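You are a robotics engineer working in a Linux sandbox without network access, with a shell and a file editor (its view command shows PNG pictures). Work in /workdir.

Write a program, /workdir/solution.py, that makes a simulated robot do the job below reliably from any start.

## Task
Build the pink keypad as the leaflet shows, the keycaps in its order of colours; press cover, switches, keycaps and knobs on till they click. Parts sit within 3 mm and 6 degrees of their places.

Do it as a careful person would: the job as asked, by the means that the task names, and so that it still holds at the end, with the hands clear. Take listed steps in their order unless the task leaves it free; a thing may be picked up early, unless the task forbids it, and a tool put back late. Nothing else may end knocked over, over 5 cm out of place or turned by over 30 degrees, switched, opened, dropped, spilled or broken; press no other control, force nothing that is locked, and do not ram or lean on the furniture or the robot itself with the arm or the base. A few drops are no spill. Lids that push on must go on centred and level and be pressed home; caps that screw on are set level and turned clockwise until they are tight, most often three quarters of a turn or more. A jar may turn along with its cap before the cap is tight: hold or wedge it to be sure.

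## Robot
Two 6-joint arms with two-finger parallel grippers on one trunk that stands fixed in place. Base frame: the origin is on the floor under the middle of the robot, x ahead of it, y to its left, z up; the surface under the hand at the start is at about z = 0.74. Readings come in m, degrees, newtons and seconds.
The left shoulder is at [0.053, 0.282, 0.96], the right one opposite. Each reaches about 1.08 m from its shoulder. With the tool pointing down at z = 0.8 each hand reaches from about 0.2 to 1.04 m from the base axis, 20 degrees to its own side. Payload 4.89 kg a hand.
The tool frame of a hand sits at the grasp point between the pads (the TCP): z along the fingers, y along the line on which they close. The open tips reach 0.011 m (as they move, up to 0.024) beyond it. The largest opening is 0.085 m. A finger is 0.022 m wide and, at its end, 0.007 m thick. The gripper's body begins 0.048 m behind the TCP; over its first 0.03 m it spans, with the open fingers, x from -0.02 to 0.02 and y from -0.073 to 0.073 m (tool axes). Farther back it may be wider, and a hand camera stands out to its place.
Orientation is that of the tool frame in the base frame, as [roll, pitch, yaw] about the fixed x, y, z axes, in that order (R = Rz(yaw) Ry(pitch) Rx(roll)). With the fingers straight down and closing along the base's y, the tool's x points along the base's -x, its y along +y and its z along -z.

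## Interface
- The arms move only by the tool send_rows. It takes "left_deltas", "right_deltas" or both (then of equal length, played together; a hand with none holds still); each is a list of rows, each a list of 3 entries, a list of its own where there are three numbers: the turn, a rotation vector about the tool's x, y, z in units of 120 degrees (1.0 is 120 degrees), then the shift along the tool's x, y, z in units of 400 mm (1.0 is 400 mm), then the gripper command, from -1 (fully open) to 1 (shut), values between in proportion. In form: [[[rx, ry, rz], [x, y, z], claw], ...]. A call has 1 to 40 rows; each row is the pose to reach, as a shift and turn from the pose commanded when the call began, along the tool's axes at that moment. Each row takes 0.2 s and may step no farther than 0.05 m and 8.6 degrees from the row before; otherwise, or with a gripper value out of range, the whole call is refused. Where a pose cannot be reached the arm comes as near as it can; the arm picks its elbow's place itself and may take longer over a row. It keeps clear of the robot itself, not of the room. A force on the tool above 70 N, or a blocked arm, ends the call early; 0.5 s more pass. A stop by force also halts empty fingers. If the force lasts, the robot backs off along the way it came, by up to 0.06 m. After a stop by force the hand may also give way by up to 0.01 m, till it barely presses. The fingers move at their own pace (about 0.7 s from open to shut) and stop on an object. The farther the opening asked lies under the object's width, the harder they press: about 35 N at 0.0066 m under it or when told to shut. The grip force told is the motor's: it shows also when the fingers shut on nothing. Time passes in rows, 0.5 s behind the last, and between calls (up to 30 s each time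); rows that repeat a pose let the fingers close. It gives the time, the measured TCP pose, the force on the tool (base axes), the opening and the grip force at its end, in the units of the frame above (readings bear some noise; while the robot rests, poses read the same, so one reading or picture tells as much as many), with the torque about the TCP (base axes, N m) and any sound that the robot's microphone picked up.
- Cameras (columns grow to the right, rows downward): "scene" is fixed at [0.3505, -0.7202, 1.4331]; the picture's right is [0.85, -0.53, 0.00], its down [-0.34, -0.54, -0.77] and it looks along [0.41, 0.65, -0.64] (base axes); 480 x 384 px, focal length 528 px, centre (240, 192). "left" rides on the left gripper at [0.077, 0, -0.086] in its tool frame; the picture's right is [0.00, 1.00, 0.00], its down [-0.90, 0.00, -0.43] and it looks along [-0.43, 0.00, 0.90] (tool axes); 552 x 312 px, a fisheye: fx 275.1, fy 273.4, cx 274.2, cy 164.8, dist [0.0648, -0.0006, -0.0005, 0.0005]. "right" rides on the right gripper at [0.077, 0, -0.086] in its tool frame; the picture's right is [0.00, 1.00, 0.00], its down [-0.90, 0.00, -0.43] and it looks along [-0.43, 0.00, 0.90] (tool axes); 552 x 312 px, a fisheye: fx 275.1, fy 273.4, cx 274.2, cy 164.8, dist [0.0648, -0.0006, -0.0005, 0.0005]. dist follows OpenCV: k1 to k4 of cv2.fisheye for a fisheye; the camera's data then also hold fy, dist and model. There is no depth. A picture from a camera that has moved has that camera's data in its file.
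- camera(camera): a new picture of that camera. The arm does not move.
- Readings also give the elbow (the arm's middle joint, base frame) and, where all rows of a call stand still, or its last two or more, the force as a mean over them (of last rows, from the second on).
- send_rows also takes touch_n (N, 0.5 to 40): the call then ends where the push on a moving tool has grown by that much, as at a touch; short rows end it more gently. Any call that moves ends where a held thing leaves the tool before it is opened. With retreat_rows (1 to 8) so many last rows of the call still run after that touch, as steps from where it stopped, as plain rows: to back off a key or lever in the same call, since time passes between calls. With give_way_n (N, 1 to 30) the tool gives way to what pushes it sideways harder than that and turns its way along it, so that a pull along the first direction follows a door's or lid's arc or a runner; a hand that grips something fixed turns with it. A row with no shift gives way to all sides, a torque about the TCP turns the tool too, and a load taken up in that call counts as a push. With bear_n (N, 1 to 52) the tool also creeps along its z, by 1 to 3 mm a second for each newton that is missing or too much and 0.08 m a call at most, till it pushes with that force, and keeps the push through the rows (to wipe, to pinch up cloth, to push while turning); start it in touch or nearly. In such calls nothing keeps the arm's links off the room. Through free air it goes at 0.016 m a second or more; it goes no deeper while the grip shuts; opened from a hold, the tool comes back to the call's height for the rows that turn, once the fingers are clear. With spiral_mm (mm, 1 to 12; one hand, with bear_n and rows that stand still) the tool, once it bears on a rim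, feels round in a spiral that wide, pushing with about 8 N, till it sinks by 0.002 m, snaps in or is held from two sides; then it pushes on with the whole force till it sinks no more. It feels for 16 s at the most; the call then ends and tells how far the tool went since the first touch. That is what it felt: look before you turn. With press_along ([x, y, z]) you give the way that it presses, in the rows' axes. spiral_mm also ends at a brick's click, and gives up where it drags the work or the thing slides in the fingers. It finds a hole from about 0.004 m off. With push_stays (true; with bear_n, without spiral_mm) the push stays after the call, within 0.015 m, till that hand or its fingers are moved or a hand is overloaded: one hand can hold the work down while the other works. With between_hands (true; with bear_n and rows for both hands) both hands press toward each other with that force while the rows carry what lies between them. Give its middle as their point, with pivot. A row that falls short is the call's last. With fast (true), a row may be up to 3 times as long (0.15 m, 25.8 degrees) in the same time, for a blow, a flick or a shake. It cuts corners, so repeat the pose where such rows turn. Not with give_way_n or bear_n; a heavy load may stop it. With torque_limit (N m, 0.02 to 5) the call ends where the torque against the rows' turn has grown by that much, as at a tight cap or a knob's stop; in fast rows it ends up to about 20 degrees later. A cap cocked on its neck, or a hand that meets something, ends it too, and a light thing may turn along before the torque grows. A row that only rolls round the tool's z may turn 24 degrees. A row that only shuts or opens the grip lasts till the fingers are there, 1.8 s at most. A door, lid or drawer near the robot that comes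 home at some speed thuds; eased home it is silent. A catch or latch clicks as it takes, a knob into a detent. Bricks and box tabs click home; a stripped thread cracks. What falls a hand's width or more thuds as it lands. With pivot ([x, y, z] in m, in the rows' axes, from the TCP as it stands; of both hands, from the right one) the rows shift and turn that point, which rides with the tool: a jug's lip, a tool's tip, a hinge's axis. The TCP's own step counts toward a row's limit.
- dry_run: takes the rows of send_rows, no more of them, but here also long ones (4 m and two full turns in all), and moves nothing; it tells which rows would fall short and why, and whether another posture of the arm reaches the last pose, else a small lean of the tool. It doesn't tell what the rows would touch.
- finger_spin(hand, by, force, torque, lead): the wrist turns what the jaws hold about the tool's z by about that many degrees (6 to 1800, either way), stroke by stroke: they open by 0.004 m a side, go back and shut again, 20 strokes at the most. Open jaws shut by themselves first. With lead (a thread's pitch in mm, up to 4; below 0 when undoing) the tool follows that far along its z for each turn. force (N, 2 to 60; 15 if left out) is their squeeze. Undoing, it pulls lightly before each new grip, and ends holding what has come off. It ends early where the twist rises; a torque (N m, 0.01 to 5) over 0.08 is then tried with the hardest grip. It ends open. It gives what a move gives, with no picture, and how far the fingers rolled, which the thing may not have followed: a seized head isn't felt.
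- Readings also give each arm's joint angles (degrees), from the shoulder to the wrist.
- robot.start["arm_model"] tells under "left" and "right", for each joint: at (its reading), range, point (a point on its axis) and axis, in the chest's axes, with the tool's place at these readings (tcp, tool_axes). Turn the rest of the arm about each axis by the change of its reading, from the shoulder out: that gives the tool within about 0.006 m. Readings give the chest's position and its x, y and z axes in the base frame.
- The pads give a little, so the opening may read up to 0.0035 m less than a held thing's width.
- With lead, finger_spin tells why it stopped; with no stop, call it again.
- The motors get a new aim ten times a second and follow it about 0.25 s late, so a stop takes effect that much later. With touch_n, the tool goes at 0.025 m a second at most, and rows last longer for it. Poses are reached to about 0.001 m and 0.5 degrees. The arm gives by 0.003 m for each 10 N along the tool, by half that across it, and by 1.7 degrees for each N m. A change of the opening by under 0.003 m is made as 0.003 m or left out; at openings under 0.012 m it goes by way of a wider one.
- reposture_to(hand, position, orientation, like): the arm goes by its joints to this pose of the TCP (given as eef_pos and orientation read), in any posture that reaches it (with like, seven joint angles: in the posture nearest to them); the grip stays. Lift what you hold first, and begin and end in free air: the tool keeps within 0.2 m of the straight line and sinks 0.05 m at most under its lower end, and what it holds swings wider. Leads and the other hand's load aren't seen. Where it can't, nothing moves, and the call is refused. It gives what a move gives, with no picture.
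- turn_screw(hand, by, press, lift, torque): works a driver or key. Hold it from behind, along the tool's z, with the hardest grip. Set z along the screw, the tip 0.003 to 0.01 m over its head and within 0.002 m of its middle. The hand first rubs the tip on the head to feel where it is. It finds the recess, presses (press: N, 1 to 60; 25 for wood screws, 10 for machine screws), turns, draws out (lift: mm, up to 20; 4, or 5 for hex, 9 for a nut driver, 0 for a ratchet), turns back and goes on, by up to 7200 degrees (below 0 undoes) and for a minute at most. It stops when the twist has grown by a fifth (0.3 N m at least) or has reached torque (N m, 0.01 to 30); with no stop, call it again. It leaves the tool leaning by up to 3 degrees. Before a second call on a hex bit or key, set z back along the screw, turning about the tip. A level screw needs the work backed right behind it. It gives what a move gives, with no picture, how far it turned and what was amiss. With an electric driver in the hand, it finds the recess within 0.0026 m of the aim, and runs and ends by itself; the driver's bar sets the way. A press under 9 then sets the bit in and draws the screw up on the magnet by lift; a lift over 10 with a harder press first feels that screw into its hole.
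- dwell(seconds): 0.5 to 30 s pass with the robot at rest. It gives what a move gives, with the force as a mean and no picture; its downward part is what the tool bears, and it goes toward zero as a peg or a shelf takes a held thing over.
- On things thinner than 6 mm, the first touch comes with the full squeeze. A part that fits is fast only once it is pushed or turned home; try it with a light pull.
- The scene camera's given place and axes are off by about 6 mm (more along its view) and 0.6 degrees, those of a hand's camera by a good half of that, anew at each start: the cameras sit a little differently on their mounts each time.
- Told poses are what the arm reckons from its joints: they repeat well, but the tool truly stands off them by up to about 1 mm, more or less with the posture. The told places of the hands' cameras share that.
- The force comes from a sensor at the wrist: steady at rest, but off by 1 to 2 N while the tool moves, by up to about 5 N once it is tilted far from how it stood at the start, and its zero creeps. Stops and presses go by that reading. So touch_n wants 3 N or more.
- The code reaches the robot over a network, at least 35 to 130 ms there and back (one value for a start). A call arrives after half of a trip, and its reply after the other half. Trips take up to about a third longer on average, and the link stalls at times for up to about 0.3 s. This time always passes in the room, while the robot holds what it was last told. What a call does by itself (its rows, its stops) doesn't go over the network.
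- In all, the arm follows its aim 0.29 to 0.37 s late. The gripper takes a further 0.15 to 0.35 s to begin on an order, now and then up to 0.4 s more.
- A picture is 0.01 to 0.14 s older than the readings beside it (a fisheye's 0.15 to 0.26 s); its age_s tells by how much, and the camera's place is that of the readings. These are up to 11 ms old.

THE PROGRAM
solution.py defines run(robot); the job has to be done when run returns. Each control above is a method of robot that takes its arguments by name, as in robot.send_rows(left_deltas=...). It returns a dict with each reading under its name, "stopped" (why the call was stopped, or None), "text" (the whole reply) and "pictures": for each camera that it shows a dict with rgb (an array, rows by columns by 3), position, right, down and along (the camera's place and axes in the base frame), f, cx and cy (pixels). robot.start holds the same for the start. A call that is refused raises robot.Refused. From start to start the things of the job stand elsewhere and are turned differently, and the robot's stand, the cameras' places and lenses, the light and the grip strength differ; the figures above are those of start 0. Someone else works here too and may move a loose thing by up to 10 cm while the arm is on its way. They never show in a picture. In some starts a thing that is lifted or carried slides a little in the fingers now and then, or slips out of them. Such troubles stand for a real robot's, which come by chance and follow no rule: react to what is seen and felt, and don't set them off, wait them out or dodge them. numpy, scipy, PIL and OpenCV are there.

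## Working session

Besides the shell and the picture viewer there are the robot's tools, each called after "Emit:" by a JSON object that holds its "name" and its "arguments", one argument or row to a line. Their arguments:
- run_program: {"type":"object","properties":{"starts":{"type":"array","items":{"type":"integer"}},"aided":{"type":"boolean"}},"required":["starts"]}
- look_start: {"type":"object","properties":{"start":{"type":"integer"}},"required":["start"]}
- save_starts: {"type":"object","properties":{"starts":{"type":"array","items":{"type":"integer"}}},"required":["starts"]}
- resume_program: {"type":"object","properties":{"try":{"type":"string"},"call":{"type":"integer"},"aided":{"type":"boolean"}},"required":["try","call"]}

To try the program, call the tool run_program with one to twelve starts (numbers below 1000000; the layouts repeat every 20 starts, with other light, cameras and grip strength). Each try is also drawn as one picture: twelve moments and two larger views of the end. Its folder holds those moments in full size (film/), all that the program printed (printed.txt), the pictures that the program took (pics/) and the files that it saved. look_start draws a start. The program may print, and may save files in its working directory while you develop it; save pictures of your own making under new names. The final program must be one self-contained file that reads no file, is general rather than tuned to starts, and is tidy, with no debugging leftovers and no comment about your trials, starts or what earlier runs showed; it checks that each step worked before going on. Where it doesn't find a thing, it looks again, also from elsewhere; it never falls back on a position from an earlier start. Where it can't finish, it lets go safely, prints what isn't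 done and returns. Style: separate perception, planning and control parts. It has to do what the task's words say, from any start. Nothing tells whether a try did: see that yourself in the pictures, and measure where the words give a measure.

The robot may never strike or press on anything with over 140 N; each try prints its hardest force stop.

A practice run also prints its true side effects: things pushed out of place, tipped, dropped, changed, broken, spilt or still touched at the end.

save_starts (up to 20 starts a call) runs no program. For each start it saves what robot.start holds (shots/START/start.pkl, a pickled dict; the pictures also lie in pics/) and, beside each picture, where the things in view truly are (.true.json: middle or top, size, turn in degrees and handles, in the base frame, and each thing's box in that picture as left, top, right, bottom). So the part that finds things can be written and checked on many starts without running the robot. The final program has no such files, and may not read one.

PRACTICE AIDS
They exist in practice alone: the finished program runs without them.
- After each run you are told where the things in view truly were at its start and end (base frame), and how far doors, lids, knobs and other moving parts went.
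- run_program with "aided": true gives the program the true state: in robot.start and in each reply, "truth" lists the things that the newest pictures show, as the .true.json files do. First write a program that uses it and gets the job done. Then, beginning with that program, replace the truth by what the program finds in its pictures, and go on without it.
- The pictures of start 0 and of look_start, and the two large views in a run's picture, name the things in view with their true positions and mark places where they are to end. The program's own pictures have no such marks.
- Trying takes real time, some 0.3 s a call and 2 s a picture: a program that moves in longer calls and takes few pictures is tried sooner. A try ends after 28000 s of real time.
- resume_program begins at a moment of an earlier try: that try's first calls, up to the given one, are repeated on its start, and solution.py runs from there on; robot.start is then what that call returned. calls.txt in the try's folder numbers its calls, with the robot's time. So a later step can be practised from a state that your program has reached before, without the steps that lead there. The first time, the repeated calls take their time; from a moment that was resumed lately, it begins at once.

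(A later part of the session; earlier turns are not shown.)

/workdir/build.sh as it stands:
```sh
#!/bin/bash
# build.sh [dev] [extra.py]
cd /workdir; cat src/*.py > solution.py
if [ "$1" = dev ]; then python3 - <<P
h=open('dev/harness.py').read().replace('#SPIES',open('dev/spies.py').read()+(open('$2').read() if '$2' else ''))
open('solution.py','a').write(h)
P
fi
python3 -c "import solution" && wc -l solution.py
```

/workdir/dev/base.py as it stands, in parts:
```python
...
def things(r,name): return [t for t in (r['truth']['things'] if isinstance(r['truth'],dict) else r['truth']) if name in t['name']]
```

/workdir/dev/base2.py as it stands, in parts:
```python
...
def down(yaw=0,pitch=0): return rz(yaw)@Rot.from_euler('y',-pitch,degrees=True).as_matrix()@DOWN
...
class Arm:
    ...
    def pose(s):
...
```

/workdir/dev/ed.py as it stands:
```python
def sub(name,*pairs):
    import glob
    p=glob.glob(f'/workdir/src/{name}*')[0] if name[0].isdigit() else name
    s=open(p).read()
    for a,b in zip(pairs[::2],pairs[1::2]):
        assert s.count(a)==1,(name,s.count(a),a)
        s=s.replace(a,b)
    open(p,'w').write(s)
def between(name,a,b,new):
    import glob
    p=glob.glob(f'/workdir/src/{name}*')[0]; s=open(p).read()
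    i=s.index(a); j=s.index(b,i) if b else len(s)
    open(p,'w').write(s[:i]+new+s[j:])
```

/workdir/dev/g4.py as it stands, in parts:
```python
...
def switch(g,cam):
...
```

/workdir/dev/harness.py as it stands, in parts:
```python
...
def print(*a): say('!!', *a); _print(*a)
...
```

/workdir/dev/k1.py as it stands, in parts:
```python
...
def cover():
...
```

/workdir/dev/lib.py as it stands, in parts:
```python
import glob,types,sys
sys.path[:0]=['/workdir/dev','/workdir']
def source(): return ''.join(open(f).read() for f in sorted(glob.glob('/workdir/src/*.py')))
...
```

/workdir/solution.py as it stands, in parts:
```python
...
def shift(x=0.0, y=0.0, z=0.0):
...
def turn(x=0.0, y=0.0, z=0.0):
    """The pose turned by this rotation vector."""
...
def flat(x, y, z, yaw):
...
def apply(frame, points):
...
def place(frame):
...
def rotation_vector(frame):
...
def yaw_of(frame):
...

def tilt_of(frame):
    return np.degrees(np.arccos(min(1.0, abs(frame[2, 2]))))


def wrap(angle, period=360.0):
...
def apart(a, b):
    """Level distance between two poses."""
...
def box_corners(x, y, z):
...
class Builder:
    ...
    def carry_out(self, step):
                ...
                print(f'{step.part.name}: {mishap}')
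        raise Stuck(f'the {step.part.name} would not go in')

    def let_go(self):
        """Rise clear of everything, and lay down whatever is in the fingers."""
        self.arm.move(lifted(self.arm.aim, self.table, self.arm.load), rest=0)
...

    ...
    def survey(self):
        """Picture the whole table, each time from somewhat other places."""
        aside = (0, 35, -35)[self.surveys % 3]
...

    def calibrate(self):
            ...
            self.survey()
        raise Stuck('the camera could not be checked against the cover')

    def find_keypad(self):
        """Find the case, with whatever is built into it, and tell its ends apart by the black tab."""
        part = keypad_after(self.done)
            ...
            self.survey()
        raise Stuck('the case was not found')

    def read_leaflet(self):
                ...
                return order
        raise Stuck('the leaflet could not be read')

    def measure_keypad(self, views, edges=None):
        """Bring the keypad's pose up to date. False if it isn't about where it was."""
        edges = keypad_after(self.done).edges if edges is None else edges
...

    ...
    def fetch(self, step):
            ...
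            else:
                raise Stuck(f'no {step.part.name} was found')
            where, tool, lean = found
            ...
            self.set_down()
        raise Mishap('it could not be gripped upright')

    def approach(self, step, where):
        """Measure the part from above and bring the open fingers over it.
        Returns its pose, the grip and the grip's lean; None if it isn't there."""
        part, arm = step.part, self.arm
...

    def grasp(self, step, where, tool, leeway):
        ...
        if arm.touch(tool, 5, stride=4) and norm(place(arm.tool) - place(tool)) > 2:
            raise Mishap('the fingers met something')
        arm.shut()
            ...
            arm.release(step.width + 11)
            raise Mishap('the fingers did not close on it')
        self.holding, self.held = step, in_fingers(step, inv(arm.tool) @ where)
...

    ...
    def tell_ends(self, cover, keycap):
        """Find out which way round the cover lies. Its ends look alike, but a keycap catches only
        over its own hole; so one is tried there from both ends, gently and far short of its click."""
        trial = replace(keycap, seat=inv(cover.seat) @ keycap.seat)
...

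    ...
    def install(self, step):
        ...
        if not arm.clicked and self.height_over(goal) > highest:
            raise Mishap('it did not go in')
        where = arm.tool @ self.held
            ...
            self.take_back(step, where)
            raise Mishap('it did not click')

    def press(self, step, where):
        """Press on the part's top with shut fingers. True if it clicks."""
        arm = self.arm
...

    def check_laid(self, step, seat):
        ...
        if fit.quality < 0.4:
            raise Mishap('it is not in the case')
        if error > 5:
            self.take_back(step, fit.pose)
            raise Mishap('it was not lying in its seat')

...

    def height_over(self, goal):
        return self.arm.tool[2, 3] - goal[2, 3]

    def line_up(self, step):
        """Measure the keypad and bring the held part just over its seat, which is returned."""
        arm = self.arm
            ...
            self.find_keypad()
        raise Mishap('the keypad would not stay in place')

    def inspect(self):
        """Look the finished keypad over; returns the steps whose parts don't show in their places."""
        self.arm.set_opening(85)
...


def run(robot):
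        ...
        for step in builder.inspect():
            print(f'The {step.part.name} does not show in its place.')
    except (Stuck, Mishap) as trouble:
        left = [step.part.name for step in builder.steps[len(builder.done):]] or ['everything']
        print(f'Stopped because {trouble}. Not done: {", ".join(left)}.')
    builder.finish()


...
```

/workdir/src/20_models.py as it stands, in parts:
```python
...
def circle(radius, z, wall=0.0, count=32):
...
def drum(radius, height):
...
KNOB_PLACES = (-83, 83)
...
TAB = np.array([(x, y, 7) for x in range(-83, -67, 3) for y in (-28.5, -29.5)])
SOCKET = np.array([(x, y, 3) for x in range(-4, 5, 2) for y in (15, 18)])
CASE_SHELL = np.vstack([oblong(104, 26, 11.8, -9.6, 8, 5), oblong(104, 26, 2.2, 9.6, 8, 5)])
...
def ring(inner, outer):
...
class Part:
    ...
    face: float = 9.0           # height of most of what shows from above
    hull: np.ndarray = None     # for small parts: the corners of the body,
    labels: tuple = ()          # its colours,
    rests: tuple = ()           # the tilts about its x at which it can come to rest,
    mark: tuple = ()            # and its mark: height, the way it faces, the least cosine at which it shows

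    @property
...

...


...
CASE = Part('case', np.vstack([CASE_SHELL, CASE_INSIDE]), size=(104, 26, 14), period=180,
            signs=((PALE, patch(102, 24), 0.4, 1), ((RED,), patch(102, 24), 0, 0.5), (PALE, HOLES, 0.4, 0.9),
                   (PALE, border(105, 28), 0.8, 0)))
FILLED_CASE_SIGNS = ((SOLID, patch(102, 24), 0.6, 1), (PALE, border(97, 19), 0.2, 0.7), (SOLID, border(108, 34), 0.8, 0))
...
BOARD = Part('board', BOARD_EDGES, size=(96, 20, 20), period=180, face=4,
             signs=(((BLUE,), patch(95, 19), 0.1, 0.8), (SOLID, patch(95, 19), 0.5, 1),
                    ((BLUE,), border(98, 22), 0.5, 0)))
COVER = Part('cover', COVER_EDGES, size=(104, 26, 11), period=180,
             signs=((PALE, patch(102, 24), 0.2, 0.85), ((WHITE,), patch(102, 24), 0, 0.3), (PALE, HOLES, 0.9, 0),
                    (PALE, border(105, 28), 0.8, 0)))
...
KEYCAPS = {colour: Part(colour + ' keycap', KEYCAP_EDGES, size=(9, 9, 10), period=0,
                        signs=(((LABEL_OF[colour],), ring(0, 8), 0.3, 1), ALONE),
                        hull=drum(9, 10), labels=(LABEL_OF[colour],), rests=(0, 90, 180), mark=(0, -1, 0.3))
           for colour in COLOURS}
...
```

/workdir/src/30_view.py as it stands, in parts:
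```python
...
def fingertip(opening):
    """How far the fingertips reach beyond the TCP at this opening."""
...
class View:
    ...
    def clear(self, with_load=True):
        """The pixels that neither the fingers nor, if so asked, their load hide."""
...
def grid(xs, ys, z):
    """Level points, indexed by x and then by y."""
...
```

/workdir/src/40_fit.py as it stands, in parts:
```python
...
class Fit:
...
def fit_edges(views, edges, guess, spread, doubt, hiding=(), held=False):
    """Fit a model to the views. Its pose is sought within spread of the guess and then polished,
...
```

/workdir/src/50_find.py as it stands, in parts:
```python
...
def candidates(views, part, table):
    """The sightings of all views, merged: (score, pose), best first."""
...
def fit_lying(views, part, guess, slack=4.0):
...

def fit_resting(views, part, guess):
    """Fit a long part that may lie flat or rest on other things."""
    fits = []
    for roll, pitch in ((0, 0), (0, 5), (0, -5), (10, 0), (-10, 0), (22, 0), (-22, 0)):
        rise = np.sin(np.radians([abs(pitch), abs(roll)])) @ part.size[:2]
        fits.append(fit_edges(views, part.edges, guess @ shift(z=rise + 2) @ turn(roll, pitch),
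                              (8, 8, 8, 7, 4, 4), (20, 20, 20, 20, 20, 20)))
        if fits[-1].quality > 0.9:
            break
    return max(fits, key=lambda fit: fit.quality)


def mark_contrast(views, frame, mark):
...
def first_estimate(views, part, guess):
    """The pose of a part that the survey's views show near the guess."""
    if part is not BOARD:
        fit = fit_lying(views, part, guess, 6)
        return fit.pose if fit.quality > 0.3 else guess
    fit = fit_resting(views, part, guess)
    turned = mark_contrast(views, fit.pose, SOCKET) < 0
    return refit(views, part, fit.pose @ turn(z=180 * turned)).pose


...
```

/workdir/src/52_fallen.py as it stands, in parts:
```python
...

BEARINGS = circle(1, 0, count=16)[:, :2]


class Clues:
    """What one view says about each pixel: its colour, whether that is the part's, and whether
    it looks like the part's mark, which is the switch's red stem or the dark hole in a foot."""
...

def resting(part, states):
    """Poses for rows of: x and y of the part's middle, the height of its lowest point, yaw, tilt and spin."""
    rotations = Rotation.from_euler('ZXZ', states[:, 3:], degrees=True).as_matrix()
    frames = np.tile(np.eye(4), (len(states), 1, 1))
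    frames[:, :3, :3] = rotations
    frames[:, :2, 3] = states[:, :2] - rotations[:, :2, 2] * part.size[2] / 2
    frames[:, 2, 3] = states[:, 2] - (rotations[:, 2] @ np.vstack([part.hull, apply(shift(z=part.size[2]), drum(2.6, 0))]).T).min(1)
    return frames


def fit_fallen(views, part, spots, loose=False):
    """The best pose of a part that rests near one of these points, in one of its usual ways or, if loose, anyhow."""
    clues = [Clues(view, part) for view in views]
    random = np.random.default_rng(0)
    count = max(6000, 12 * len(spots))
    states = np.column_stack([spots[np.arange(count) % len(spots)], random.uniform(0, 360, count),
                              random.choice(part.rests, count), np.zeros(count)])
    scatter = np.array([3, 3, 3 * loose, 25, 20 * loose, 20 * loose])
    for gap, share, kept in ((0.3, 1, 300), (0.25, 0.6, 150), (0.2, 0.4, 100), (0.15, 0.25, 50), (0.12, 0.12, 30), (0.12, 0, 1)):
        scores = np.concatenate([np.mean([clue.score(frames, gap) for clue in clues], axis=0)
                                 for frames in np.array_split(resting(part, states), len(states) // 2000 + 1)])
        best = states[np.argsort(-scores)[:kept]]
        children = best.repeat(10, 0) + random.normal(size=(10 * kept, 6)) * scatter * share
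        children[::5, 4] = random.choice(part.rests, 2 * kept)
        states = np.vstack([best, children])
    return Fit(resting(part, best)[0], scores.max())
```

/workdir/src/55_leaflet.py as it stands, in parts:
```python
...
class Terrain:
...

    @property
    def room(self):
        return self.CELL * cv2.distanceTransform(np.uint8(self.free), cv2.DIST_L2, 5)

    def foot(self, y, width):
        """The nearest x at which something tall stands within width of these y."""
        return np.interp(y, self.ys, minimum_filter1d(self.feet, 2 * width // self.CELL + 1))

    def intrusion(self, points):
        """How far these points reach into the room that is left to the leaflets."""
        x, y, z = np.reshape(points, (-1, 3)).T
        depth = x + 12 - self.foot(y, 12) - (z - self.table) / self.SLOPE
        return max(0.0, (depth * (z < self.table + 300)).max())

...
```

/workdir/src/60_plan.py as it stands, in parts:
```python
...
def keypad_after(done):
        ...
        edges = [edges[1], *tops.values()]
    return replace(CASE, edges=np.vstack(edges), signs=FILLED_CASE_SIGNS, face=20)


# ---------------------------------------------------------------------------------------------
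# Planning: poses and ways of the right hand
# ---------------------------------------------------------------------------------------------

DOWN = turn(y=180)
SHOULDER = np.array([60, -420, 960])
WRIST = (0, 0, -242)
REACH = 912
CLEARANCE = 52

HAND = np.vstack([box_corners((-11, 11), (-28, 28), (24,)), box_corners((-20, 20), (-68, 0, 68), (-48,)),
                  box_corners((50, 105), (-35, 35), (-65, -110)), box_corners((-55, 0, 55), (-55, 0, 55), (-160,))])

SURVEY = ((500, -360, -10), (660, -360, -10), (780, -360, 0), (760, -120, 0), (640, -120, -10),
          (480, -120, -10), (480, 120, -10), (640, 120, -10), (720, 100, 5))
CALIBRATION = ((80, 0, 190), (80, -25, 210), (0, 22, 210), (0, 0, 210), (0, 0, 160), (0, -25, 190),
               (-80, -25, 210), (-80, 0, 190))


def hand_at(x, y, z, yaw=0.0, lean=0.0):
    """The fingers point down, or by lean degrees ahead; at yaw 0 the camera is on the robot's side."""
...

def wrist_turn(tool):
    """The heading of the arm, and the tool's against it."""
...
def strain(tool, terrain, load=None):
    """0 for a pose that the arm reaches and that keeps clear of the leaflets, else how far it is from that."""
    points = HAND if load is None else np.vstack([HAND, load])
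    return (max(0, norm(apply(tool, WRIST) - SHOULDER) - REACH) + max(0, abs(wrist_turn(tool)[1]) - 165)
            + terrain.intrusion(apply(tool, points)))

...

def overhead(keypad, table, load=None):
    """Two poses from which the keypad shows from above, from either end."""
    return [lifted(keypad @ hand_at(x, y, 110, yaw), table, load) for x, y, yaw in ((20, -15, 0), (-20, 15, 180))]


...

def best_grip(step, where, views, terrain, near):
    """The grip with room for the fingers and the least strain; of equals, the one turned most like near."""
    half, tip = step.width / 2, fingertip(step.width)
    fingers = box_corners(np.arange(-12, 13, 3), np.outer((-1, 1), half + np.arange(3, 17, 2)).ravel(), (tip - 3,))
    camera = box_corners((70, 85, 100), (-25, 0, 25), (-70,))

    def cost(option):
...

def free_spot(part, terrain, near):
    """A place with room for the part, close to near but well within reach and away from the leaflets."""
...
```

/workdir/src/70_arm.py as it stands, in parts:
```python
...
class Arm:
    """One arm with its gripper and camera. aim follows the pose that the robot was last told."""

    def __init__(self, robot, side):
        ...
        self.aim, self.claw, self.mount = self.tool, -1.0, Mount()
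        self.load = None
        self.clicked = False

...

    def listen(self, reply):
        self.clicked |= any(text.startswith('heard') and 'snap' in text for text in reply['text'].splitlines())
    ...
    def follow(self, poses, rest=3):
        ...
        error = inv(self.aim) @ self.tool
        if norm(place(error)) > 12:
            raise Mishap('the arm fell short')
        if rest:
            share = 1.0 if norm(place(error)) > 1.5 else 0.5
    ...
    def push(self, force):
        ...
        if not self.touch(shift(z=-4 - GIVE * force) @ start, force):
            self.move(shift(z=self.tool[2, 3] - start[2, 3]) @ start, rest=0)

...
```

View /workdir/viz/a.png

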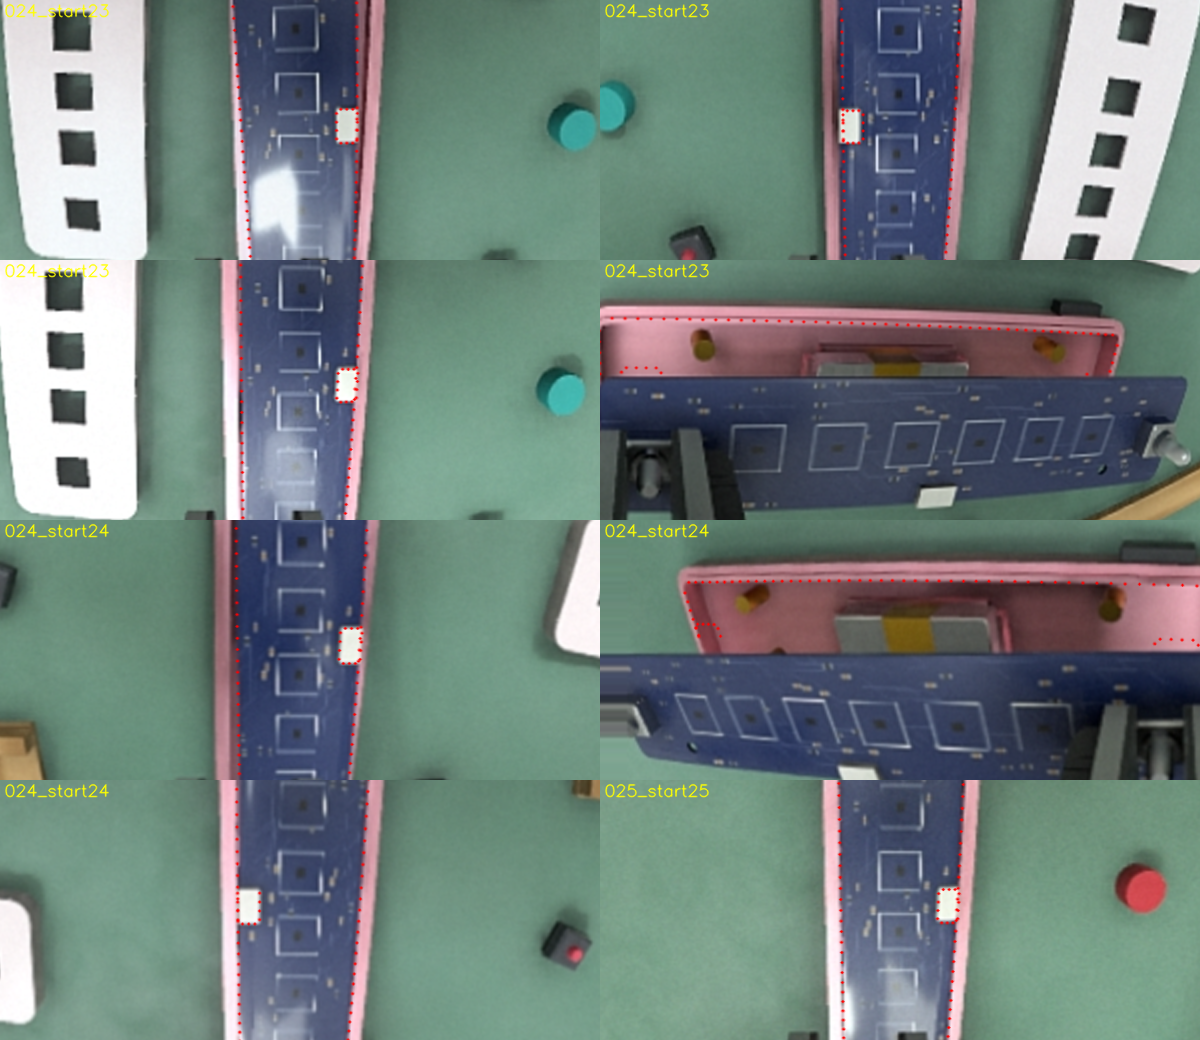

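```bash
cd /workdir; cp -r src /tmp/src_before_rescue; cat > /tmp/e1.py <<'E'
import sys; sys.path.insert(0,'/workdir/dev')
from ed import *
sub('10','''def tilt_of(frame):
    return np.degrees(np.arccos(min(1.0, abs(frame[2, 2]))))''','''def tilt_of(frame):
    """The angle between the frame's z and straight up."""
    return np.degrees(np.arccos(np.clip(frame[2, 2], -1, 1)))''')
sub('20','''    hull: np.ndarray = None     # for small parts: the corners of the body,
    labels: tuple = ()          # its colours,
    rests: tuple = ()           # the tilts about its x at which it can come to rest,
    mark: tuple = ()            # and its mark: height, the way it faces, the least cosine at which it shows
''','''    hull: np.ndarray = None     # for a small part: the corners of its body,
    labels: tuple = ()          # its colours,
    rests: tuple = ()           # the tilts about its x at which it can come to rest,
    mark: tuple = ()            # and its mark: height, the way it faces, the least cosine at which it shows
''','''    @property
    def corners(self):
        return box_corners((-self.size[0], self.size[0]), (-self.size[1], self.size[1]), (0, self.size[2]))
''','''    @property
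    def middle(self):
        return np.array([0, 0, self.size[2] / 2])

    @property
    def corners(self):
        return box_corners((-self.size[0], self.size[0]), (-self.size[1], self.size[1]), (0, self.size[2]))

    @property
    def body(self):
        """Points that bound the part closely, with the stem of a switch."""
        return self.corners if self.long else np.vstack([self.hull, drum(2.6, self.size[2])])
''')
sub('50','''def fit_resting(views, part, guess):
    """Fit a long part that may lie flat or rest on other things."""
    fits = []
    for roll, pitch in ((0, 0), (0, 5), (0, -5), (10, 0), (-10, 0), (22, 0), (-22, 0)):
        rise = np.sin(np.radians([abs(pitch), abs(roll)])) @ part.size[:2]
        fits.append(fit_edges(views, part.edges, guess @ shift(z=rise + 2) @ turn(roll, pitch),
                              (8, 8, 8, 7, 4, 4), (20, 20, 20, 20, 20, 20)))
        if fits[-1].quality > 0.9:
            break
    return max(fits, key=lambda fit: fit.quality)
''','''def fit_resting(views, part, guess):
    """Fit a long part that may lie flat or rest on other things."""
    views = sorted(views, key=lambda view: apart(view.camera, guess))[:4]
    fits = []
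    for height, pitch, roll in itertools.product((2, 17), (0, 5, -5, 12, -12), (0, 10, -10, 22, -22)):
        rise = np.sin(np.radians([abs(pitch), abs(roll)])) @ part.size[:2]
        fits.append(fit_edges(views, part.edges, guess @ shift(z=height + rise) @ turn(roll, pitch),
                              (8, 8, 8, 7, 4, 4), (20, 20, 20, 20, 20, 20)))
        if fits[-1].quality > 0.9 - 0.003 * len(fits):
            break
    return max(fits, key=lambda fit: fit.quality)
''','''    if part is not BOARD:
        fit = fit_lying(views, part, guess, 6)
        return fit.pose if fit.quality > 0.3 else guess
    fit = fit_resting(views, part, guess)
    turned = mark_contrast(views, fit.pose, SOCKET) < 0
    return refit(views, part, fit.pose @ turn(z=180 * turned)).pose
''','''    if not part.long:
        fit = fit_lying(views, part, guess, 6)
        return fit.pose if fit.quality > 0.3 else guess
    fit = fit_resting(views, part, guess)
    turned = part is BOARD and mark_contrast(views, fit.pose, SOCKET) < 0
    return refit(views, part, fit.pose @ turn(z=180 * turned)).pose
''')
between('52','def resting','', '''def resting(part, states):
    """Poses for rows of: x and y of the part's middle, the height of its lowest point, yaw, tilt and spin."""
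    rotations = Rotation.from_euler('ZXZ', states[:, 3:], degrees=True).as_matrix()
    frames = np.tile(np.eye(4), (len(states), 1, 1))
    frames[:, :3, :3] = rotations
    frames[:, :2, 3] = states[:, :2] - rotations[:, :2] @ part.middle
    frames[:, 2, 3] = states[:, 2] - (rotations[:, 2] @ part.body.T).min(1)
    return frames


def fit_fallen(views, part, spots, loose=False, others=()):
    """The best pose of a part that rests near one of these spots, in one of its usual ways or, if loose,
    anyhow. It is not sought at the points in others."""
    clues = [Clues(view, part) for view in views]

    def score(frames):
        middles = frames[:, :3, 3] + frames[:, :3, :3] @ part.middle
        free = (norm(middles[:, None] - np.reshape(others, (-1, 3)), axis=2) > 10).all(1)
        return free * np.mean([clue.score(frames, gap) for clue in clues], axis=0)

    random = np.random.default_rng(0)
    count = max(6000, 24 * len(spots))
    states = np.column_stack([spots[np.arange(count) % len(spots)], random.uniform(0, 360, count),
                              random.choice(part.rests, count), np.zeros(count)])
    scatter = np.array([3, 3, 3 * loose, 25, 20 * loose, 20 * loose])
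    for gap, share, kept in FALLEN_SEARCH:
        scores = np.concatenate([score(batch) for batch in np.array_split(resting(part, states), count // 2000)])
        best = states[np.argsort(-scores)[:kept]]
        children = best.repeat(10, 0) + random.normal(size=(10 * kept, 6)) * scatter * share
        children[::5, 4] = random.choice(part.rests, 2 * kept)
        states = np.vstack([best, children])
    return Fit(resting(part, best)[0], scores.max())


def blobs(views, part, table):
    """Where something of a small part's colour and size lies on the table, whichever way up: (score, pose)."""
    signs = ((part.labels, BLOB, 0.3, 0.8), (part.labels, BLOB_HALO, 0.7, 0.2))
    return candidates(views, replace(part, signs=signs, period=0, face=7), table)


def strays(views, earlier, emptied, part, table):
    """The blobs that the earlier views don't show, or show only where something was taken since; best first."""
    old = [where for _, where in blobs(earlier, part, table) if all(apart(where, other) > 12 for other in emptied)]
    return [where for score, where in blobs(views, part, table)
            if score > 0.4 and all(apart(where, other) > 8 for other in old)
            and taken(views, apply(where, grid((-4, 0, 4), (-4, 0, 4), 6))).any()]
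''')
sub('52','''BEARINGS = circle(1, 0, count=16)[:, :2]
''','''BEARINGS = circle(1, 0, count=16)[:, :2]
BLOB, BLOB_HALO = ring(0, 6), ring(15, 20)
# For each round of the search: the gap for the score, the share of the scatter, how many poses are kept.
FALLEN_SEARCH = ((0.3, 1, 300), (0.25, 0.6, 150), (0.2, 0.4, 100), (0.15, 0.25, 50), (0.12, 0.12, 30), (0.12, 0, 1))
''')
s=open('/workdir/src/55_leaflet.py').read()
if not s.endswith('\n'): open('/workdir/src/55_leaflet.py','a').write('\n')

sub('60','''    return replace(CASE, edges=np.vstack(edges), signs=FILLED_CASE_SIGNS, face=20)
''','''    return replace(CASE, edges=np.vstack(edges), signs=FILLED_CASE_SIGNS, face=20)


def relief(done, points):
    """The keypad's height under these points of its frame, once these steps are done."""
    x, y = points[..., 0], abs(points[..., 1])
    rim = (abs(x) < 105) & (y < 27)
    inside = (abs(x) < 98) & (y < 20.5)
    heights = np.where(inside, (7.0, 14.7, 17.7, 22.8)[min(3, len(done))], rim * (22.8 if len(done) > 2 else 13.7))
    posts = [(at, 3, 36.2) for at in KNOB_PLACES if len(done) > 1]
    posts += [(step.seat[0, 3], step.part.size[0], step.seat[2, 3] + step.part.size[2]) for step in done[3:]]
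    for at, half, top in posts:
        heights = np.maximum(heights, top * ((abs(x - at) < half + 1) & (y < half + 1)))
    return heights


def on_keypad(keypad, where):
    x, y, _ = place(inv(keypad) @ where)
    return abs(x) < 106 and abs(y) < 28
''','''CLEARANCE = 52
''','''TRUNK = 170                     # the hand stays ahead of this x
CLEARANCE = 52
STEEPEST = (-58, 34)            # how far the hand can lean at the table, camera up and camera down
''','''               (-80, -25, 210), (-80, 0, 190))
''','''               (-80, -25, 210), (-80, 0, 190))
ALL_ROUND = ((0, -25, 190), (0, 10, 200), (110, 10, 200), (-110, 10, 200), (55, 10, 200), (-55, 10, 200),
             (110, -25, 190), (-110, -25, 190))
''','''def wrist_turn(tool):''','''def stations(point, sights, terrain):
    """The poses for these sights of the point that there is room for."""
    poses = [lifted(watching(point, *sight), terrain.table) for sight in sights]
    return [tool for tool in poses if strain(tool, terrain) == 0]


def wrist_turn(tool):''','''    points = HAND if load is None else np.vstack([HAND, load])
    return (max(0, norm(apply(tool, WRIST) - SHOULDER) - REACH) + max(0, abs(wrist_turn(tool)[1]) - 165)
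            + terrain.intrusion(apply(tool, points)))''','''    points = apply(tool, HAND if load is None else np.vstack([HAND, load]))
    return (max(0, norm(apply(tool, WRIST) - SHOULDER) - REACH) + max(0, abs(wrist_turn(tool)[1]) - 165)
            + max(0, TRUNK - points[:, 0].min()) + terrain.intrusion(points))''',
'''def overhead(keypad, table, load=None):
    """Two poses from which the keypad shows from above, from either end."""
    return [lifted(keypad @ hand_at(x, y, 110, yaw), table, load) for x, y, yaw in ((20, -15, 0), (-20, 15, 180))]
''','''def overhead(keypad, terrain, load=None):
    """Poses from which the keypad shows from above: from either end, and twice from the robot's side."""
    ends = [lifted(keypad @ hand_at(x, y, 110, yaw), terrain.table, load) for x, y, yaw in ((20, -15, 0), (-20, 15, 180))]
    side = flat(*place(keypad), wrap(yaw_of(keypad) + 90, 180))
    return sorted(ends + [lookout(side @ hand_at(0, y, 90), terrain, load) for y in (-55, 55)], key=heading)
''','''def best_grip(step, where, views, terrain, near):
    """The grip with room for the fingers and the least strain; of equals, the one turned most like near."""
    half, tip = step.width / 2, fingertip(step.width)
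    fingers = box_corners(np.arange(-12, 13, 3), np.outer((-1, 1), half + np.arange(3, 17, 2)).ravel(), (tip - 3,))
    camera = box_corners((70, 85, 100), (-25, 0, 25), (-70,))
''','''def finger_room(width):
    """Points in the tool's frame that have to be free for the open fingers."""
    aside = np.outer((-1, 1), width / 2 + np.arange(3, 17, 2)).ravel()
    return box_corners(np.arange(-12, 13, 3), aside, (fingertip(width) - 3,))


def best_grip(step, where, views, terrain, near):
    """The grip with room for the fingers and the least strain; of equals, the one turned most like near."""
    fingers = finger_room(step.width)
    camera = box_corners((70, 85, 100), (-25, 0, 25), (-70,))
''')
between('60','def free_spot','', '''def righting(held):
    """The lean that brings the held part nearest to upright, and the tilt that is then left."""
    tilts = {lean: tilt_of(hand_at(0, 0, 0, lean=lean) @ held) for lean in range(STEEPEST[0], STEEPEST[1] + 1, 2)}
    return min(tilts.items(), key=lambda item: item[1] + 0.1 * abs(item[0]))


def rescue_grip(part, where, views, terrain, keypad, done):
    """The grip on a fallen part that has room for the fingers and lets the hand right it most.
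    Returns the tool's pose and the part's width in it."""
    middle, perched = apply(where, part.middle), on_keypad(keypad, where @ shift(*part.middle))

    def width_at(yaw):
        return np.ptp(apply(turn(z=-yaw) @ where, part.body)[:, 1])

    def judge(yaw, lean):
        width = width_at(yaw)
        tool = hand_at(*middle, yaw, lean) @ shift(x=0 if perched else -4 * np.sign(lean), z=4 - fingertip(width))
        fingers = apply(tool, finger_room(width))
        floor = relief(done, apply(inv(keypad), fingers)).max() if perched else 0
        raised = max(0, terrain.table + floor + 1.5 - apply(tool, [(x, 0, fingertip(width)) for x in (-11, 11)])[:, 2].min())
        tool = tool @ shift(z=-raised / np.cos(np.radians(lean)))
        cost = 15 * max(0, raised - 4) if perched else 300 * taken(views, fingers).mean()
        return (cost + 3 * strain(tool, terrain) + 0.3 * righting(inv(tool) @ where)[1] + 0.1 * abs(lean)
                + 0.1 * width), tool, width

    narrowest = min(range(0, 180, 2), key=width_at)
    turns = range(0, 360, 30 if part.period == 0 and abs(where[2, 2]) > 0.9 else 90)
    options = [judge(narrowest + yaw, lean) for yaw in turns for lean in ((0,) if perched else (0, 20, -20, -34))]
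    return min(options, key=lambda option: option[0])[1:]


def free_spot(part, terrain, near):
    """A place with room for the part, close to near but well within reach and away from the leaflets."""
    x, y, _ = np.moveaxis(terrain.points, -1, 0)
    shortfall = ((max(80, part.size[0] + 40) - terrain.room).clip(0) + (x + 170 - terrain.foot(y, 100)).clip(0)
                 + (abs(np.hypot(x - SHOULDER[0], y - SHOULDER[1]) - 600) - 170).clip(0) + (400 - x).clip(0))
    cost = 20 * shortfall + np.hypot(x - near[0], y - near[1])
    return terrain.points[np.unravel_index(cost.argmin(), cost.shape)]


def laying(part, held, spot, terrain, near):
    """The tool's pose that leaves the held part on the spot, as nearly upright as the hand can lean.
    A steep lean goes across the arm, which keeps the wrist high."""
    lean, load = righting(held)[0], apply(held, part.body)
    points = np.vstack([load, box_corners((-11, 11), (0,), (fingertip(np.ptp(load[:, 1])),))])
    yaws = wrist_turn(hand_at(*spot))[0] + np.array([-90, 90]) if lean < -35 else heading(near) + np.arange(0, 360, 45)
    tools = [hand_at(0, 0, 0, yaw, lean) for yaw in yaws]
    tools = [shift(*spot - (*apply(tool @ held, part.middle)[:2], apply(tool, points)[:, 2].min())) @ tool
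             for tool in tools]
    return min(tools, key=lambda tool: 3 * strain(tool, terrain, load) + 0.01 * abs(wrap(heading(tool) - heading(near))))
''')
sub('70','''        if norm(place(error)) > 12:
            raise''','''        if norm(place(error)) > 12:
            self.send(line(self.aim, self.tool)[:40])
            raise''')
E
python3 /tmp/e1.py
cat > src/80_job.py <<'E'


# ---------------------------------------------------------------------------------------------
# The job: looking
# ---------------------------------------------------------------------------------------------

TABLE_HEIGHT = 740.0
TRIES = 8
LEEWAY = 1.3                    # how much higher than planned a part that is in may seem to be
SURE_OF_FALLEN = 0.3            # the least quality at which a fallen part counts as found


class Scout:
    """Takes the camera round and keeps what is known about the table."""

    def __init__(self, robot):
        self.arm = Arm(robot, 'right')
        self.table, self.terrain, self.keypad = TABLE_HEIGHT, None, None
        self.views, self.first_views, self.surveys = [], [], 0
        self.places, self.emptied = {}, []
        self.done = []

    def travel(self, goal, rest=3):
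        self.arm.follow(route(self.arm.aim, goal, self.terrain, self.arm.load), rest)

    def rise(self, rest=0):
        self.arm.move(lifted(self.arm.aim, self.table, self.arm.load), rest)

    def look_from(self, tool):
        self.travel(tool)
        return self.arm.look()

    def look_over(self, keypad):
        return [self.look_from(tool) for tool in overhead(keypad, self.terrain, self.arm.load)]

    def survey(self):
        """Picture the whole table, each time from somewhat other places."""
        aside = (0, 35, -35)[self.surveys % 3]
        if self.arm.load is None:
            self.arm.set_opening(85)
        views = []
        for x, y, lean in SURVEY:
            tool = hand_at(x - abs(aside), y + aside, self.table + 245, lean=lean)
            (self.travel if self.terrain else self.arm.move)(tool)
            views.append(self.arm.look())
        self.views, self.places, self.surveys = views, {}, self.surveys + 1
        self.terrain = Terrain(views, self.table)

    def calibrate(self):
        for _ in range(3):
            for _, where in candidates(self.views, COVER, self.table)[:1]:
                views = [self.look_from(tool) for tool in stations(place(where) + (0, 0, 10), CALIBRATION, self.terrain)]
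                if calibrate(views, COVER, where) is not None:
                    self.first_views, self.terrain = self.views, Terrain(self.views, self.table)
                    return
            self.survey()
        raise Stuck('the camera could not be checked against the cover')

    def find_keypad(self):
        """Find the case, with whatever is built into it, and tell its ends apart by the black tab."""
        part = keypad_after(self.done)
        for _ in range(3):
            fits = [fit_lying(self.views, part, where, 8) for _, where in candidates(self.views, part, self.table)[:3]]
            if fits:
                guess = max(fits, key=lambda fit: fit.quality).pose
                views = self.look_over(guess)
                fit = fit_edges(views, part.edges, guess, (4, 4, 2, 0, 0, 2), (9, 9, 3, 0.1, 0.1, 9))
                contrast = mark_contrast([views[0], views[-1]], fit.pose, TAB)
                if fit.quality > 0.4 and abs(contrast) > 0.2:
                    self.keypad = flat(*place(fit.pose), yaw_of(fit.pose) + 180 * (contrast > 0))
                    self.table = self.terrain.table = fit.pose[2, 3]
                    return
            self.survey()
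        raise Stuck('the case was not found')

    def read_leaflet(self):
        views = []
        self.arm.set_opening(85)
        for aside in (-90, -30, -150, 30, -60, -120, 0, 90):
            y = self.keypad[1, 3] + aside
            tool = hand_at(self.terrain.foot(y, 100) - 70, y, self.table + 115, lean=38)
            views.append(self.look_from(tool))
            order = read_order(views)
            if order:
                return order
        raise Stuck('the leaflet could not be read')

    def measure_keypad(self, views, edges=None):
        """Bring the keypad's pose up to date. False if it isn't about where it was."""
        edges = keypad_after(self.done).edges if edges is None else edges
        fit = fit_edges(views, edges, self.keypad, (4, 4, 0, 0, 0, 2), (9, 9, 0.3, 0.05, 0.05, 9))
        if fit.quality < 0.4 or len(fit.points) < 20:
            return False
        self.keypad = flat(*place(fit.pose), yaw_of(fit.pose))
        return True

    def places_of(self, part, weakest=0.72):
        """The list of places where the part is thought to lie upright, likeliest first."""
        if part not in self.places:
            self.places[part] = [where for score, where in candidates(self.views, part, self.table)
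                                 if (score > 0.25 if part.long else score > weakest and not on_keypad(self.keypad, where))]
        return self.places[part]

    def examine(self, part, spots, perched=False):
        """Look from all round for a fallen part at these spots. Returns its fit and the views."""
        self.arm.set_opening(85)
        poses = stations(spots.mean(0) + (0, 0, 7), ALL_ROUND, self.terrain)[:4]
        if len(poses) < 2:
            return Fit(np.eye(4)), []
        views = [self.look_from(tool) for tool in sorted(poses, key=heading)]
        built_in = [apply(self.keypad @ step.seat, step.part.middle) for step in self.done[3:]]
        return fit_fallen(views, part, spots, perched, built_in), views

    def examine_table(self, part, where):
        steps = np.arange(-part.size[0] - 9, part.size[0] + 10, 3)
        return self.examine(part, grid(where[0, 3] + steps, where[1, 3] + steps, self.table).reshape(-1, 3))

    def examine_keypad(self, part):
        results = []
        for middle in (-70, 0, 70):
            spots = grid(np.arange(middle - 36, middle + 37, 3), np.arange(-24, 25, 3), 0).reshape(-1, 3)
            spots[:, 2] = relief(self.done, spots)
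            results.append(self.examine(part, apply(self.keypad, spots), perched=True))
        return max(results, key=lambda result: result[0].quality)

    def search(self, part, dropped):
        """Seek a small part that isn't where it was: on the table and, if it was dropped, on the keypad."""
        self.survey()
        places = strays(self.views, self.first_views, self.emptied, part, self.table)
        for where in [where for where in places if not on_keypad(self.keypad, where)][:4]:
            fit, views = self.examine_table(part, where)
            if fit.quality > SURE_OF_FALLEN:
                return fit, views
        return self.examine_keypad(part) if dropped else (Fit(np.eye(4)), [])


# ---------------------------------------------------------------------------------------------
# The job: handling loose parts
# ---------------------------------------------------------------------------------------------

class Handler(Scout):
    """Picks parts up and lays them down. handled is the step whose part was touched and not yet left
    in order, held that part's pose in the tool's frame, and cover the loose cover's last known pose."""

    def __init__(self, robot):
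        super().__init__(robot)
        self.handled, self.held, self.cover = None, None, None

    def likely_places(self, step):
        """Yields where the step's part may lie, and searches anew when these places run out."""
        for again in range(3):
            if again:
                self.recover(step, dropped=again > 1)
            places = self.places_of(step.part, 0.5 if again else 0.72)
            while places:
                yield places.pop(0)

    def fetch(self, step):
        for _ in range(3):
            for where in self.likely_places(step):
                found = self.approach(step, where)
                if found:
                    break
            else:
                raise Stuck(f'no {step.part.name} was found')
            where, tool, lean = found
            self.grasp(step, where, tool, 2.0 if lean else 1.0)
            if not lean:
                return
            self.put_aside()
        raise Mishap('it could not be gripped upright')

    def approach(self, step, where):
        """Measure the part from above and bring the open fingers over it.
        Returns its pose, the grip and the grip's lean; None if it isn't there."""
        part, arm = step.part, self.arm
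        where = first_estimate(self.views, part, where)
        if part is COVER and self.cover is not None:
            where = where @ turn(z=180 * (abs(wrap(yaw_of(where) - yaw_of(self.cover))) > 90))
        tool, lean = best_grip(step, where, self.views, self.terrain, arm.aim)
        arm.set_opening(step.width + 11)
        for _ in range(5):
            if max(strain(tool, self.terrain), strain(lookout(tool, self.terrain), self.terrain)) > 6:
                return None
            view = self.look_from(lookout(tool, self.terrain))
            where = close_estimate(view, part, where, self.table)
            if where is None:
                return None
            planned, (tool, lean) = tool, best_grip(step, where, [view], self.terrain, tool)
            if apart(planned, tool) > 6 or norm(rotation_vector(inv(planned) @ tool)) > 20:
                continue
            self.travel(lifted(tool, self.table), rest=0)
            arm.move(shift(z=24) @ tool)
            check = refit([arm.look()], part, where)
            if check.quality > 0.3 and apart(check.pose, where) < 2:
                return where, tool, lean
        return None

    def close_on(self, step, where, tool, width, leeway, short=2):
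        """From just above, go down to the grip, or at most so far short of it, and shut the fingers."""
        arm = self.arm
        self.handled = step
        self.emptied.append(where @ shift(*step.part.middle))
        if arm.touch(tool, 5, stride=4) and norm(place(arm.tool) - place(tool)) > short:
            raise Mishap('the fingers met something')
        arm.shut()
        if abs(arm.opening - width) > leeway:
            arm.release(width + 11)
            raise Mishap('the fingers did not close on it')
        for places in self.places.values():
            places[:] = [other for other in places if apart(other, where) > 12]

    def hold(self, held):
        self.held, self.arm.load = held, apply(held, self.handled.part.corners)

    def grasp(self, step, where, tool, leeway):
        self.close_on(step, where, tool, step.width, leeway)
        self.hold(in_fingers(step, inv(self.arm.tool) @ where))
        self.rise()

    def check_hold(self, view):
        """The pads don't centre the cover along its length, so it is measured in the fingers."""
        if self.handled.part is COVER:
            fit = fit_held(view, COVER, self.held)
            if fit.quality > 0.5:
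                self.hold(fit.pose)

    def set_down(self):
        """Lay the held part on a free spot, as nearly upright as can be. Returns its pose there."""
        arm, part = self.arm, self.handled.part
        spot, seen = place(arm.aim), None
        for _ in range(4):
            spot = free_spot(part, self.terrain, spot)
            tool = laying(part, self.held, spot, self.terrain, arm.aim)
            if seen is not None and norm(spot - seen) < 20:
                break
            self.terrain.note(self.look_from(lookout(tool, self.terrain, arm.load)))
            seen = spot
        self.travel(shift(z=15) @ tool, rest=0)
        arm.touch(shift(z=-6) @ tool)
        arm.release(arm.opening + 11)
        self.rise()
        return flat(*spot, yaw_of(tool @ self.held))

    def put_aside(self):
        """Lay down a part that is held upright, to be taken anew from there."""
        where = self.set_down()
        self.places_of(self.handled.part).insert(0, where)
        self.handled = None

    def recover(self, step, dropped, where=None):
        """Find a part again and, if it is a small one, stand it upright on the table. where is a hint."""
        part = step.part
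        if part.long:
            self.survey()
            return
        for _ in range(6):
            fit, views = (None, []) if where is None else self.examine_table(part, where)
            if not views or fit.quality < SURE_OF_FALLEN:
                fit, views = self.search(part, dropped)
            if fit.quality < SURE_OF_FALLEN:
                return
            if tilt_of(fit.pose) < 20 and not on_keypad(self.keypad, fit.pose):
                self.places_of(part).insert(0, flat(*place(fit.pose), yaw_of(fit.pose)))
                return
            self.pick_fallen(step, fit.pose, views)
            where = self.set_down()
        raise Mishap('it would not stand upright')

    def pick_fallen(self, step, where, views):
        tool, width = rescue_grip(step.part, where, views, self.terrain, self.keypad, self.done)
        if strain(tool, self.terrain) > 6:
            raise Stuck(f'the {step.part.name} has fallen out of reach')
        self.arm.set_opening(width + 13)
        self.travel(shift(z=24) @ tool)
        self.close_on(step, where, tool, width, leeway=7, short=6)
        held = inv(self.arm.tool) @ where
        self.hold(shift(y=-apply(held, step.part.middle)[1]) @ held)
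        self.rise()

    def tidy_up(self):
        """After a mishap, rise clear of everything and leave the part that was handled ready to be taken anew."""
        self.rise()
        if self.handled:
            step, dropped = self.handled, self.arm.load is None
            where = None if dropped else self.set_down()
            if step.part is COVER and self.arm.parted is not None:
                self.cover, self.arm.parted = self.arm.parted @ self.held, None
            self.recover(step, dropped, where)
            self.handled = None


# ---------------------------------------------------------------------------------------------
# The job: building
# ---------------------------------------------------------------------------------------------

class Builder(Handler):
    def __init__(self, robot):
        super().__init__(robot)
        self.other_arm, self.steps = Arm(robot, 'left'), []

    def build(self):
        self.other_arm.move(hand_at(400, 500, 1050), rest=0)
        self.survey()
        self.calibrate()
        self.find_keypad()
        self.steps = steps_for(self.read_leaflet())
        for step in self.steps:
            self.carry_out(step)

    def carry_out(self, step):
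        for attempt in range(TRIES):
            try:
                if attempt:
                    self.tidy_up()
                if step.part is COVER and self.cover is None:
                    self.tell_ends(step, next(later for later in self.steps if later.part is KEYCAPS['yellow']))
                self.fetch(step)
                self.install(step)
                self.done.append(step)
                self.handled = None
                return
            except Mishap as mishap:
                print(f'{(self.handled or step).part.name}: {mishap}')
        raise Stuck(f'the {step.part.name} would not go in')

    def tell_ends(self, cover, keycap):
        """Find out which way round the cover lies. Its ends look alike, but a keycap catches only
        over its own hole; so one is tried there from both ends, gently and far short of its click."""
        trial = replace(keycap, seat=inv(cover.seat) @ keycap.seat)
        self.fetch(keycap)
        for where in self.likely_places(cover):
            where = first_estimate(self.views, COVER, where)
            fitting = [way for way in (where, where @ turn(z=180)) if self.catches(trial, way)]
            if len(fitting) == 1:
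                self.cover = fitting[0]
                self.places_of(COVER).insert(0, self.cover)
                self.put_aside()
                return
        raise Mishap("it did not tell the cover's ends apart")

    def catches(self, trial, cover):
        arm = self.arm
        seat = best_seating(trial, cover, self.held, self.terrain)
        above = lifted(cover @ seat @ inv(self.held), self.table, arm.load)
        fit = refit([self.look_from(lookout(above, self.terrain, arm.load))], COVER, cover)
        if fit.quality < 0.5:
            return False
        goal = flat(*place(fit.pose)[:2], self.table, yaw_of(fit.pose)) @ seat @ inv(self.held)
        self.travel(shift(z=20) @ goal, rest=0)
        arm.settle(shift(z=4) @ goal)
        caught = arm.touch(shift(z=-3) @ goal, 3, stride=0.5) and arm.height_over(goal) < CLICK_TRAVEL + LEEWAY
        self.rise()
        return caught

    def line_up(self, step):
        """Measure the keypad and bring the held part just over its seat, which is returned."""
        arm = self.arm
        for _ in range(3):
            seat = best_seating(step, self.keypad, self.held, self.terrain)
            above = lifted(self.keypad @ seat @ inv(self.held), self.table, arm.load)
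            poses = ([ahead(above, 0, left) for left in (62, -62)] if step.part is COVER
                     else [lookout(above, self.terrain, arm.load)])
            views = [self.look_from(tool) for tool in poses]
            if self.measure_keypad(views):
                self.check_hold(views[-1])
                hover = shift(z=step.entry + 7)
                self.travel(lifted(self.keypad @ seat @ inv(self.held), self.table, arm.load), rest=0)
                arm.move(hover @ self.keypad @ seat @ inv(self.held))
                view = arm.look()
                self.check_hold(view)
                if self.measure_keypad(views + [view]):
                    arm.settle(hover @ self.keypad @ seat @ inv(self.held))
                    return seat
            self.survey()
            self.find_keypad()
        raise Mishap('the keypad would not stay in place')

    def install(self, step):
        arm = self.arm
        seat = self.line_up(step)
        goal = self.keypad @ seat @ inv(self.held)
        highest = CLICK_TRAVEL + LEEWAY if step.force else 2.1
        arm.clicked = False
        arm.touch(shift(z=-4) @ goal)
        if not arm.clicked and arm.height_over(goal) > highest and step.part is not BOARD:
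            arm.feel()
        if not arm.clicked and arm.height_over(goal) > highest:
            raise Mishap('it did not go in')
        where = arm.tool @ self.held
        if step.force:
            arm.push(step.force)
        arm.release(step.width + 7)
        self.rise()
        if not step.force:
            self.check_laid(step, seat)
        elif not arm.clicked and not self.press(step, where):
            self.take_back(step, where)
            raise Mishap('it did not click')

    def press(self, step, where):
        """Press on the part's top with shut fingers. True if it clicks."""
        arm = self.arm
        top = apply(where, (0, 0, step.part.size[2] + fingertip(0)))
        tool = hand_at(*top, heading(arm.aim))
        arm.shut()
        self.travel(shift(z=5) @ tool, rest=0)
        if arm.touch(shift(z=-6) @ tool):
            arm.push(1.5 * step.force)
        self.rise()
        return arm.clicked

    def check_laid(self, step, seat):
        views = self.look_over(self.keypad)
        self.measure_keypad(views, CASE_SHELL)
        fit, error = fit_laid(views, step.part, self.keypad @ seat)
        if fit.quality < 0.4:
            raise Mishap('it is not in the case')
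        if error > 3:
            self.take_back(step, fit.pose)
            raise Mishap('it was not lying in its seat')

    def take_back(self, step, where):
        tool = where @ inv(self.held)
        self.arm.set_opening(step.width + 7)
        self.travel(shift(z=24) @ tool)
        self.grasp(step, where, tool, 1.0)

    def inspect(self):
        """Look the finished keypad over; returns the steps whose parts don't show in their places."""
        self.arm.set_opening(85)
        views = self.look_over(self.keypad)
        self.measure_keypad(views)
        return [step for step in self.steps
                if step.part.period == 0 and not shows(views, step.part, self.keypad @ step.seat)]

    def finish(self):
        """Lay down whatever is still in the fingers, and lift the hand clear."""
        for _ in range(TRIES):
            with suppress(Mishap):
                self.rise()
                if self.arm.load is not None:
                    self.set_down()
                self.arm.move(shift(z=max(0, self.table + 220 - self.arm.aim[2, 3])) @ self.arm.aim)
                return


def run(robot):
    builder = Builder(robot)
    try:
        builder.build()
        for step in builder.inspect():
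            print(f'The {step.part.name} does not show in its place.')
    except (Stuck, Mishap) as trouble:
        left = [step.part.name for step in builder.steps[len(builder.done):]] or ['everything']
        print(f'Stopped because {trouble}. Not done: {", ".join(left)}.')
    builder.finish()
E
cat > /tmp/e2.py <<'E'
import sys; sys.path.insert(0,'/workdir/dev')
from ed import *
sub('70','''    """One arm with its gripper and camera. aim follows the pose that the robot was last told."""''',
'''    """One arm with its gripper and camera. aim follows the pose that the robot was last told, load holds
    the corners of what the fingers grip, and parted is the tool's pose when that last left them."""''',
'''        self.load = None
        self.clicked = False''','''        self.load, self.parted, self.clicked = None, None, False''',
'''            self.load = None
            raise Mishap('it slipped''','''            self.load, self.parted = None, self.tool
            raise Mishap('it slipped''',
'''    def listen(self, reply):''','''    def height_over(self, goal):
        return self.tool[2, 3] - goal[2, 3]

    def listen(self, reply):''',
'''        self.load = None
        self.set_opening(opening)''','''        if self.load is not None:
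            self.load, self.parted = None, self.tool
        self.set_opening(opening)''',
'''self.move(shift(z=self.tool[2, 3] - start[2, 3]) @ start, rest=0)''','''self.move(shift(z=self.height_over(start)) @ start, rest=0)''')
sub('80','''        self.handled = step
        self.emptied''','''        self.handled, arm.parted = step, None
        self.emptied''','''                self.cover, self.arm.parted = self.arm.parted @ self.held, None''','''                self.cover = self.arm.parted @ self.held''')
E
python3 /tmp/e2.py; ./build.sh
```

```text
1661 solution.py
```

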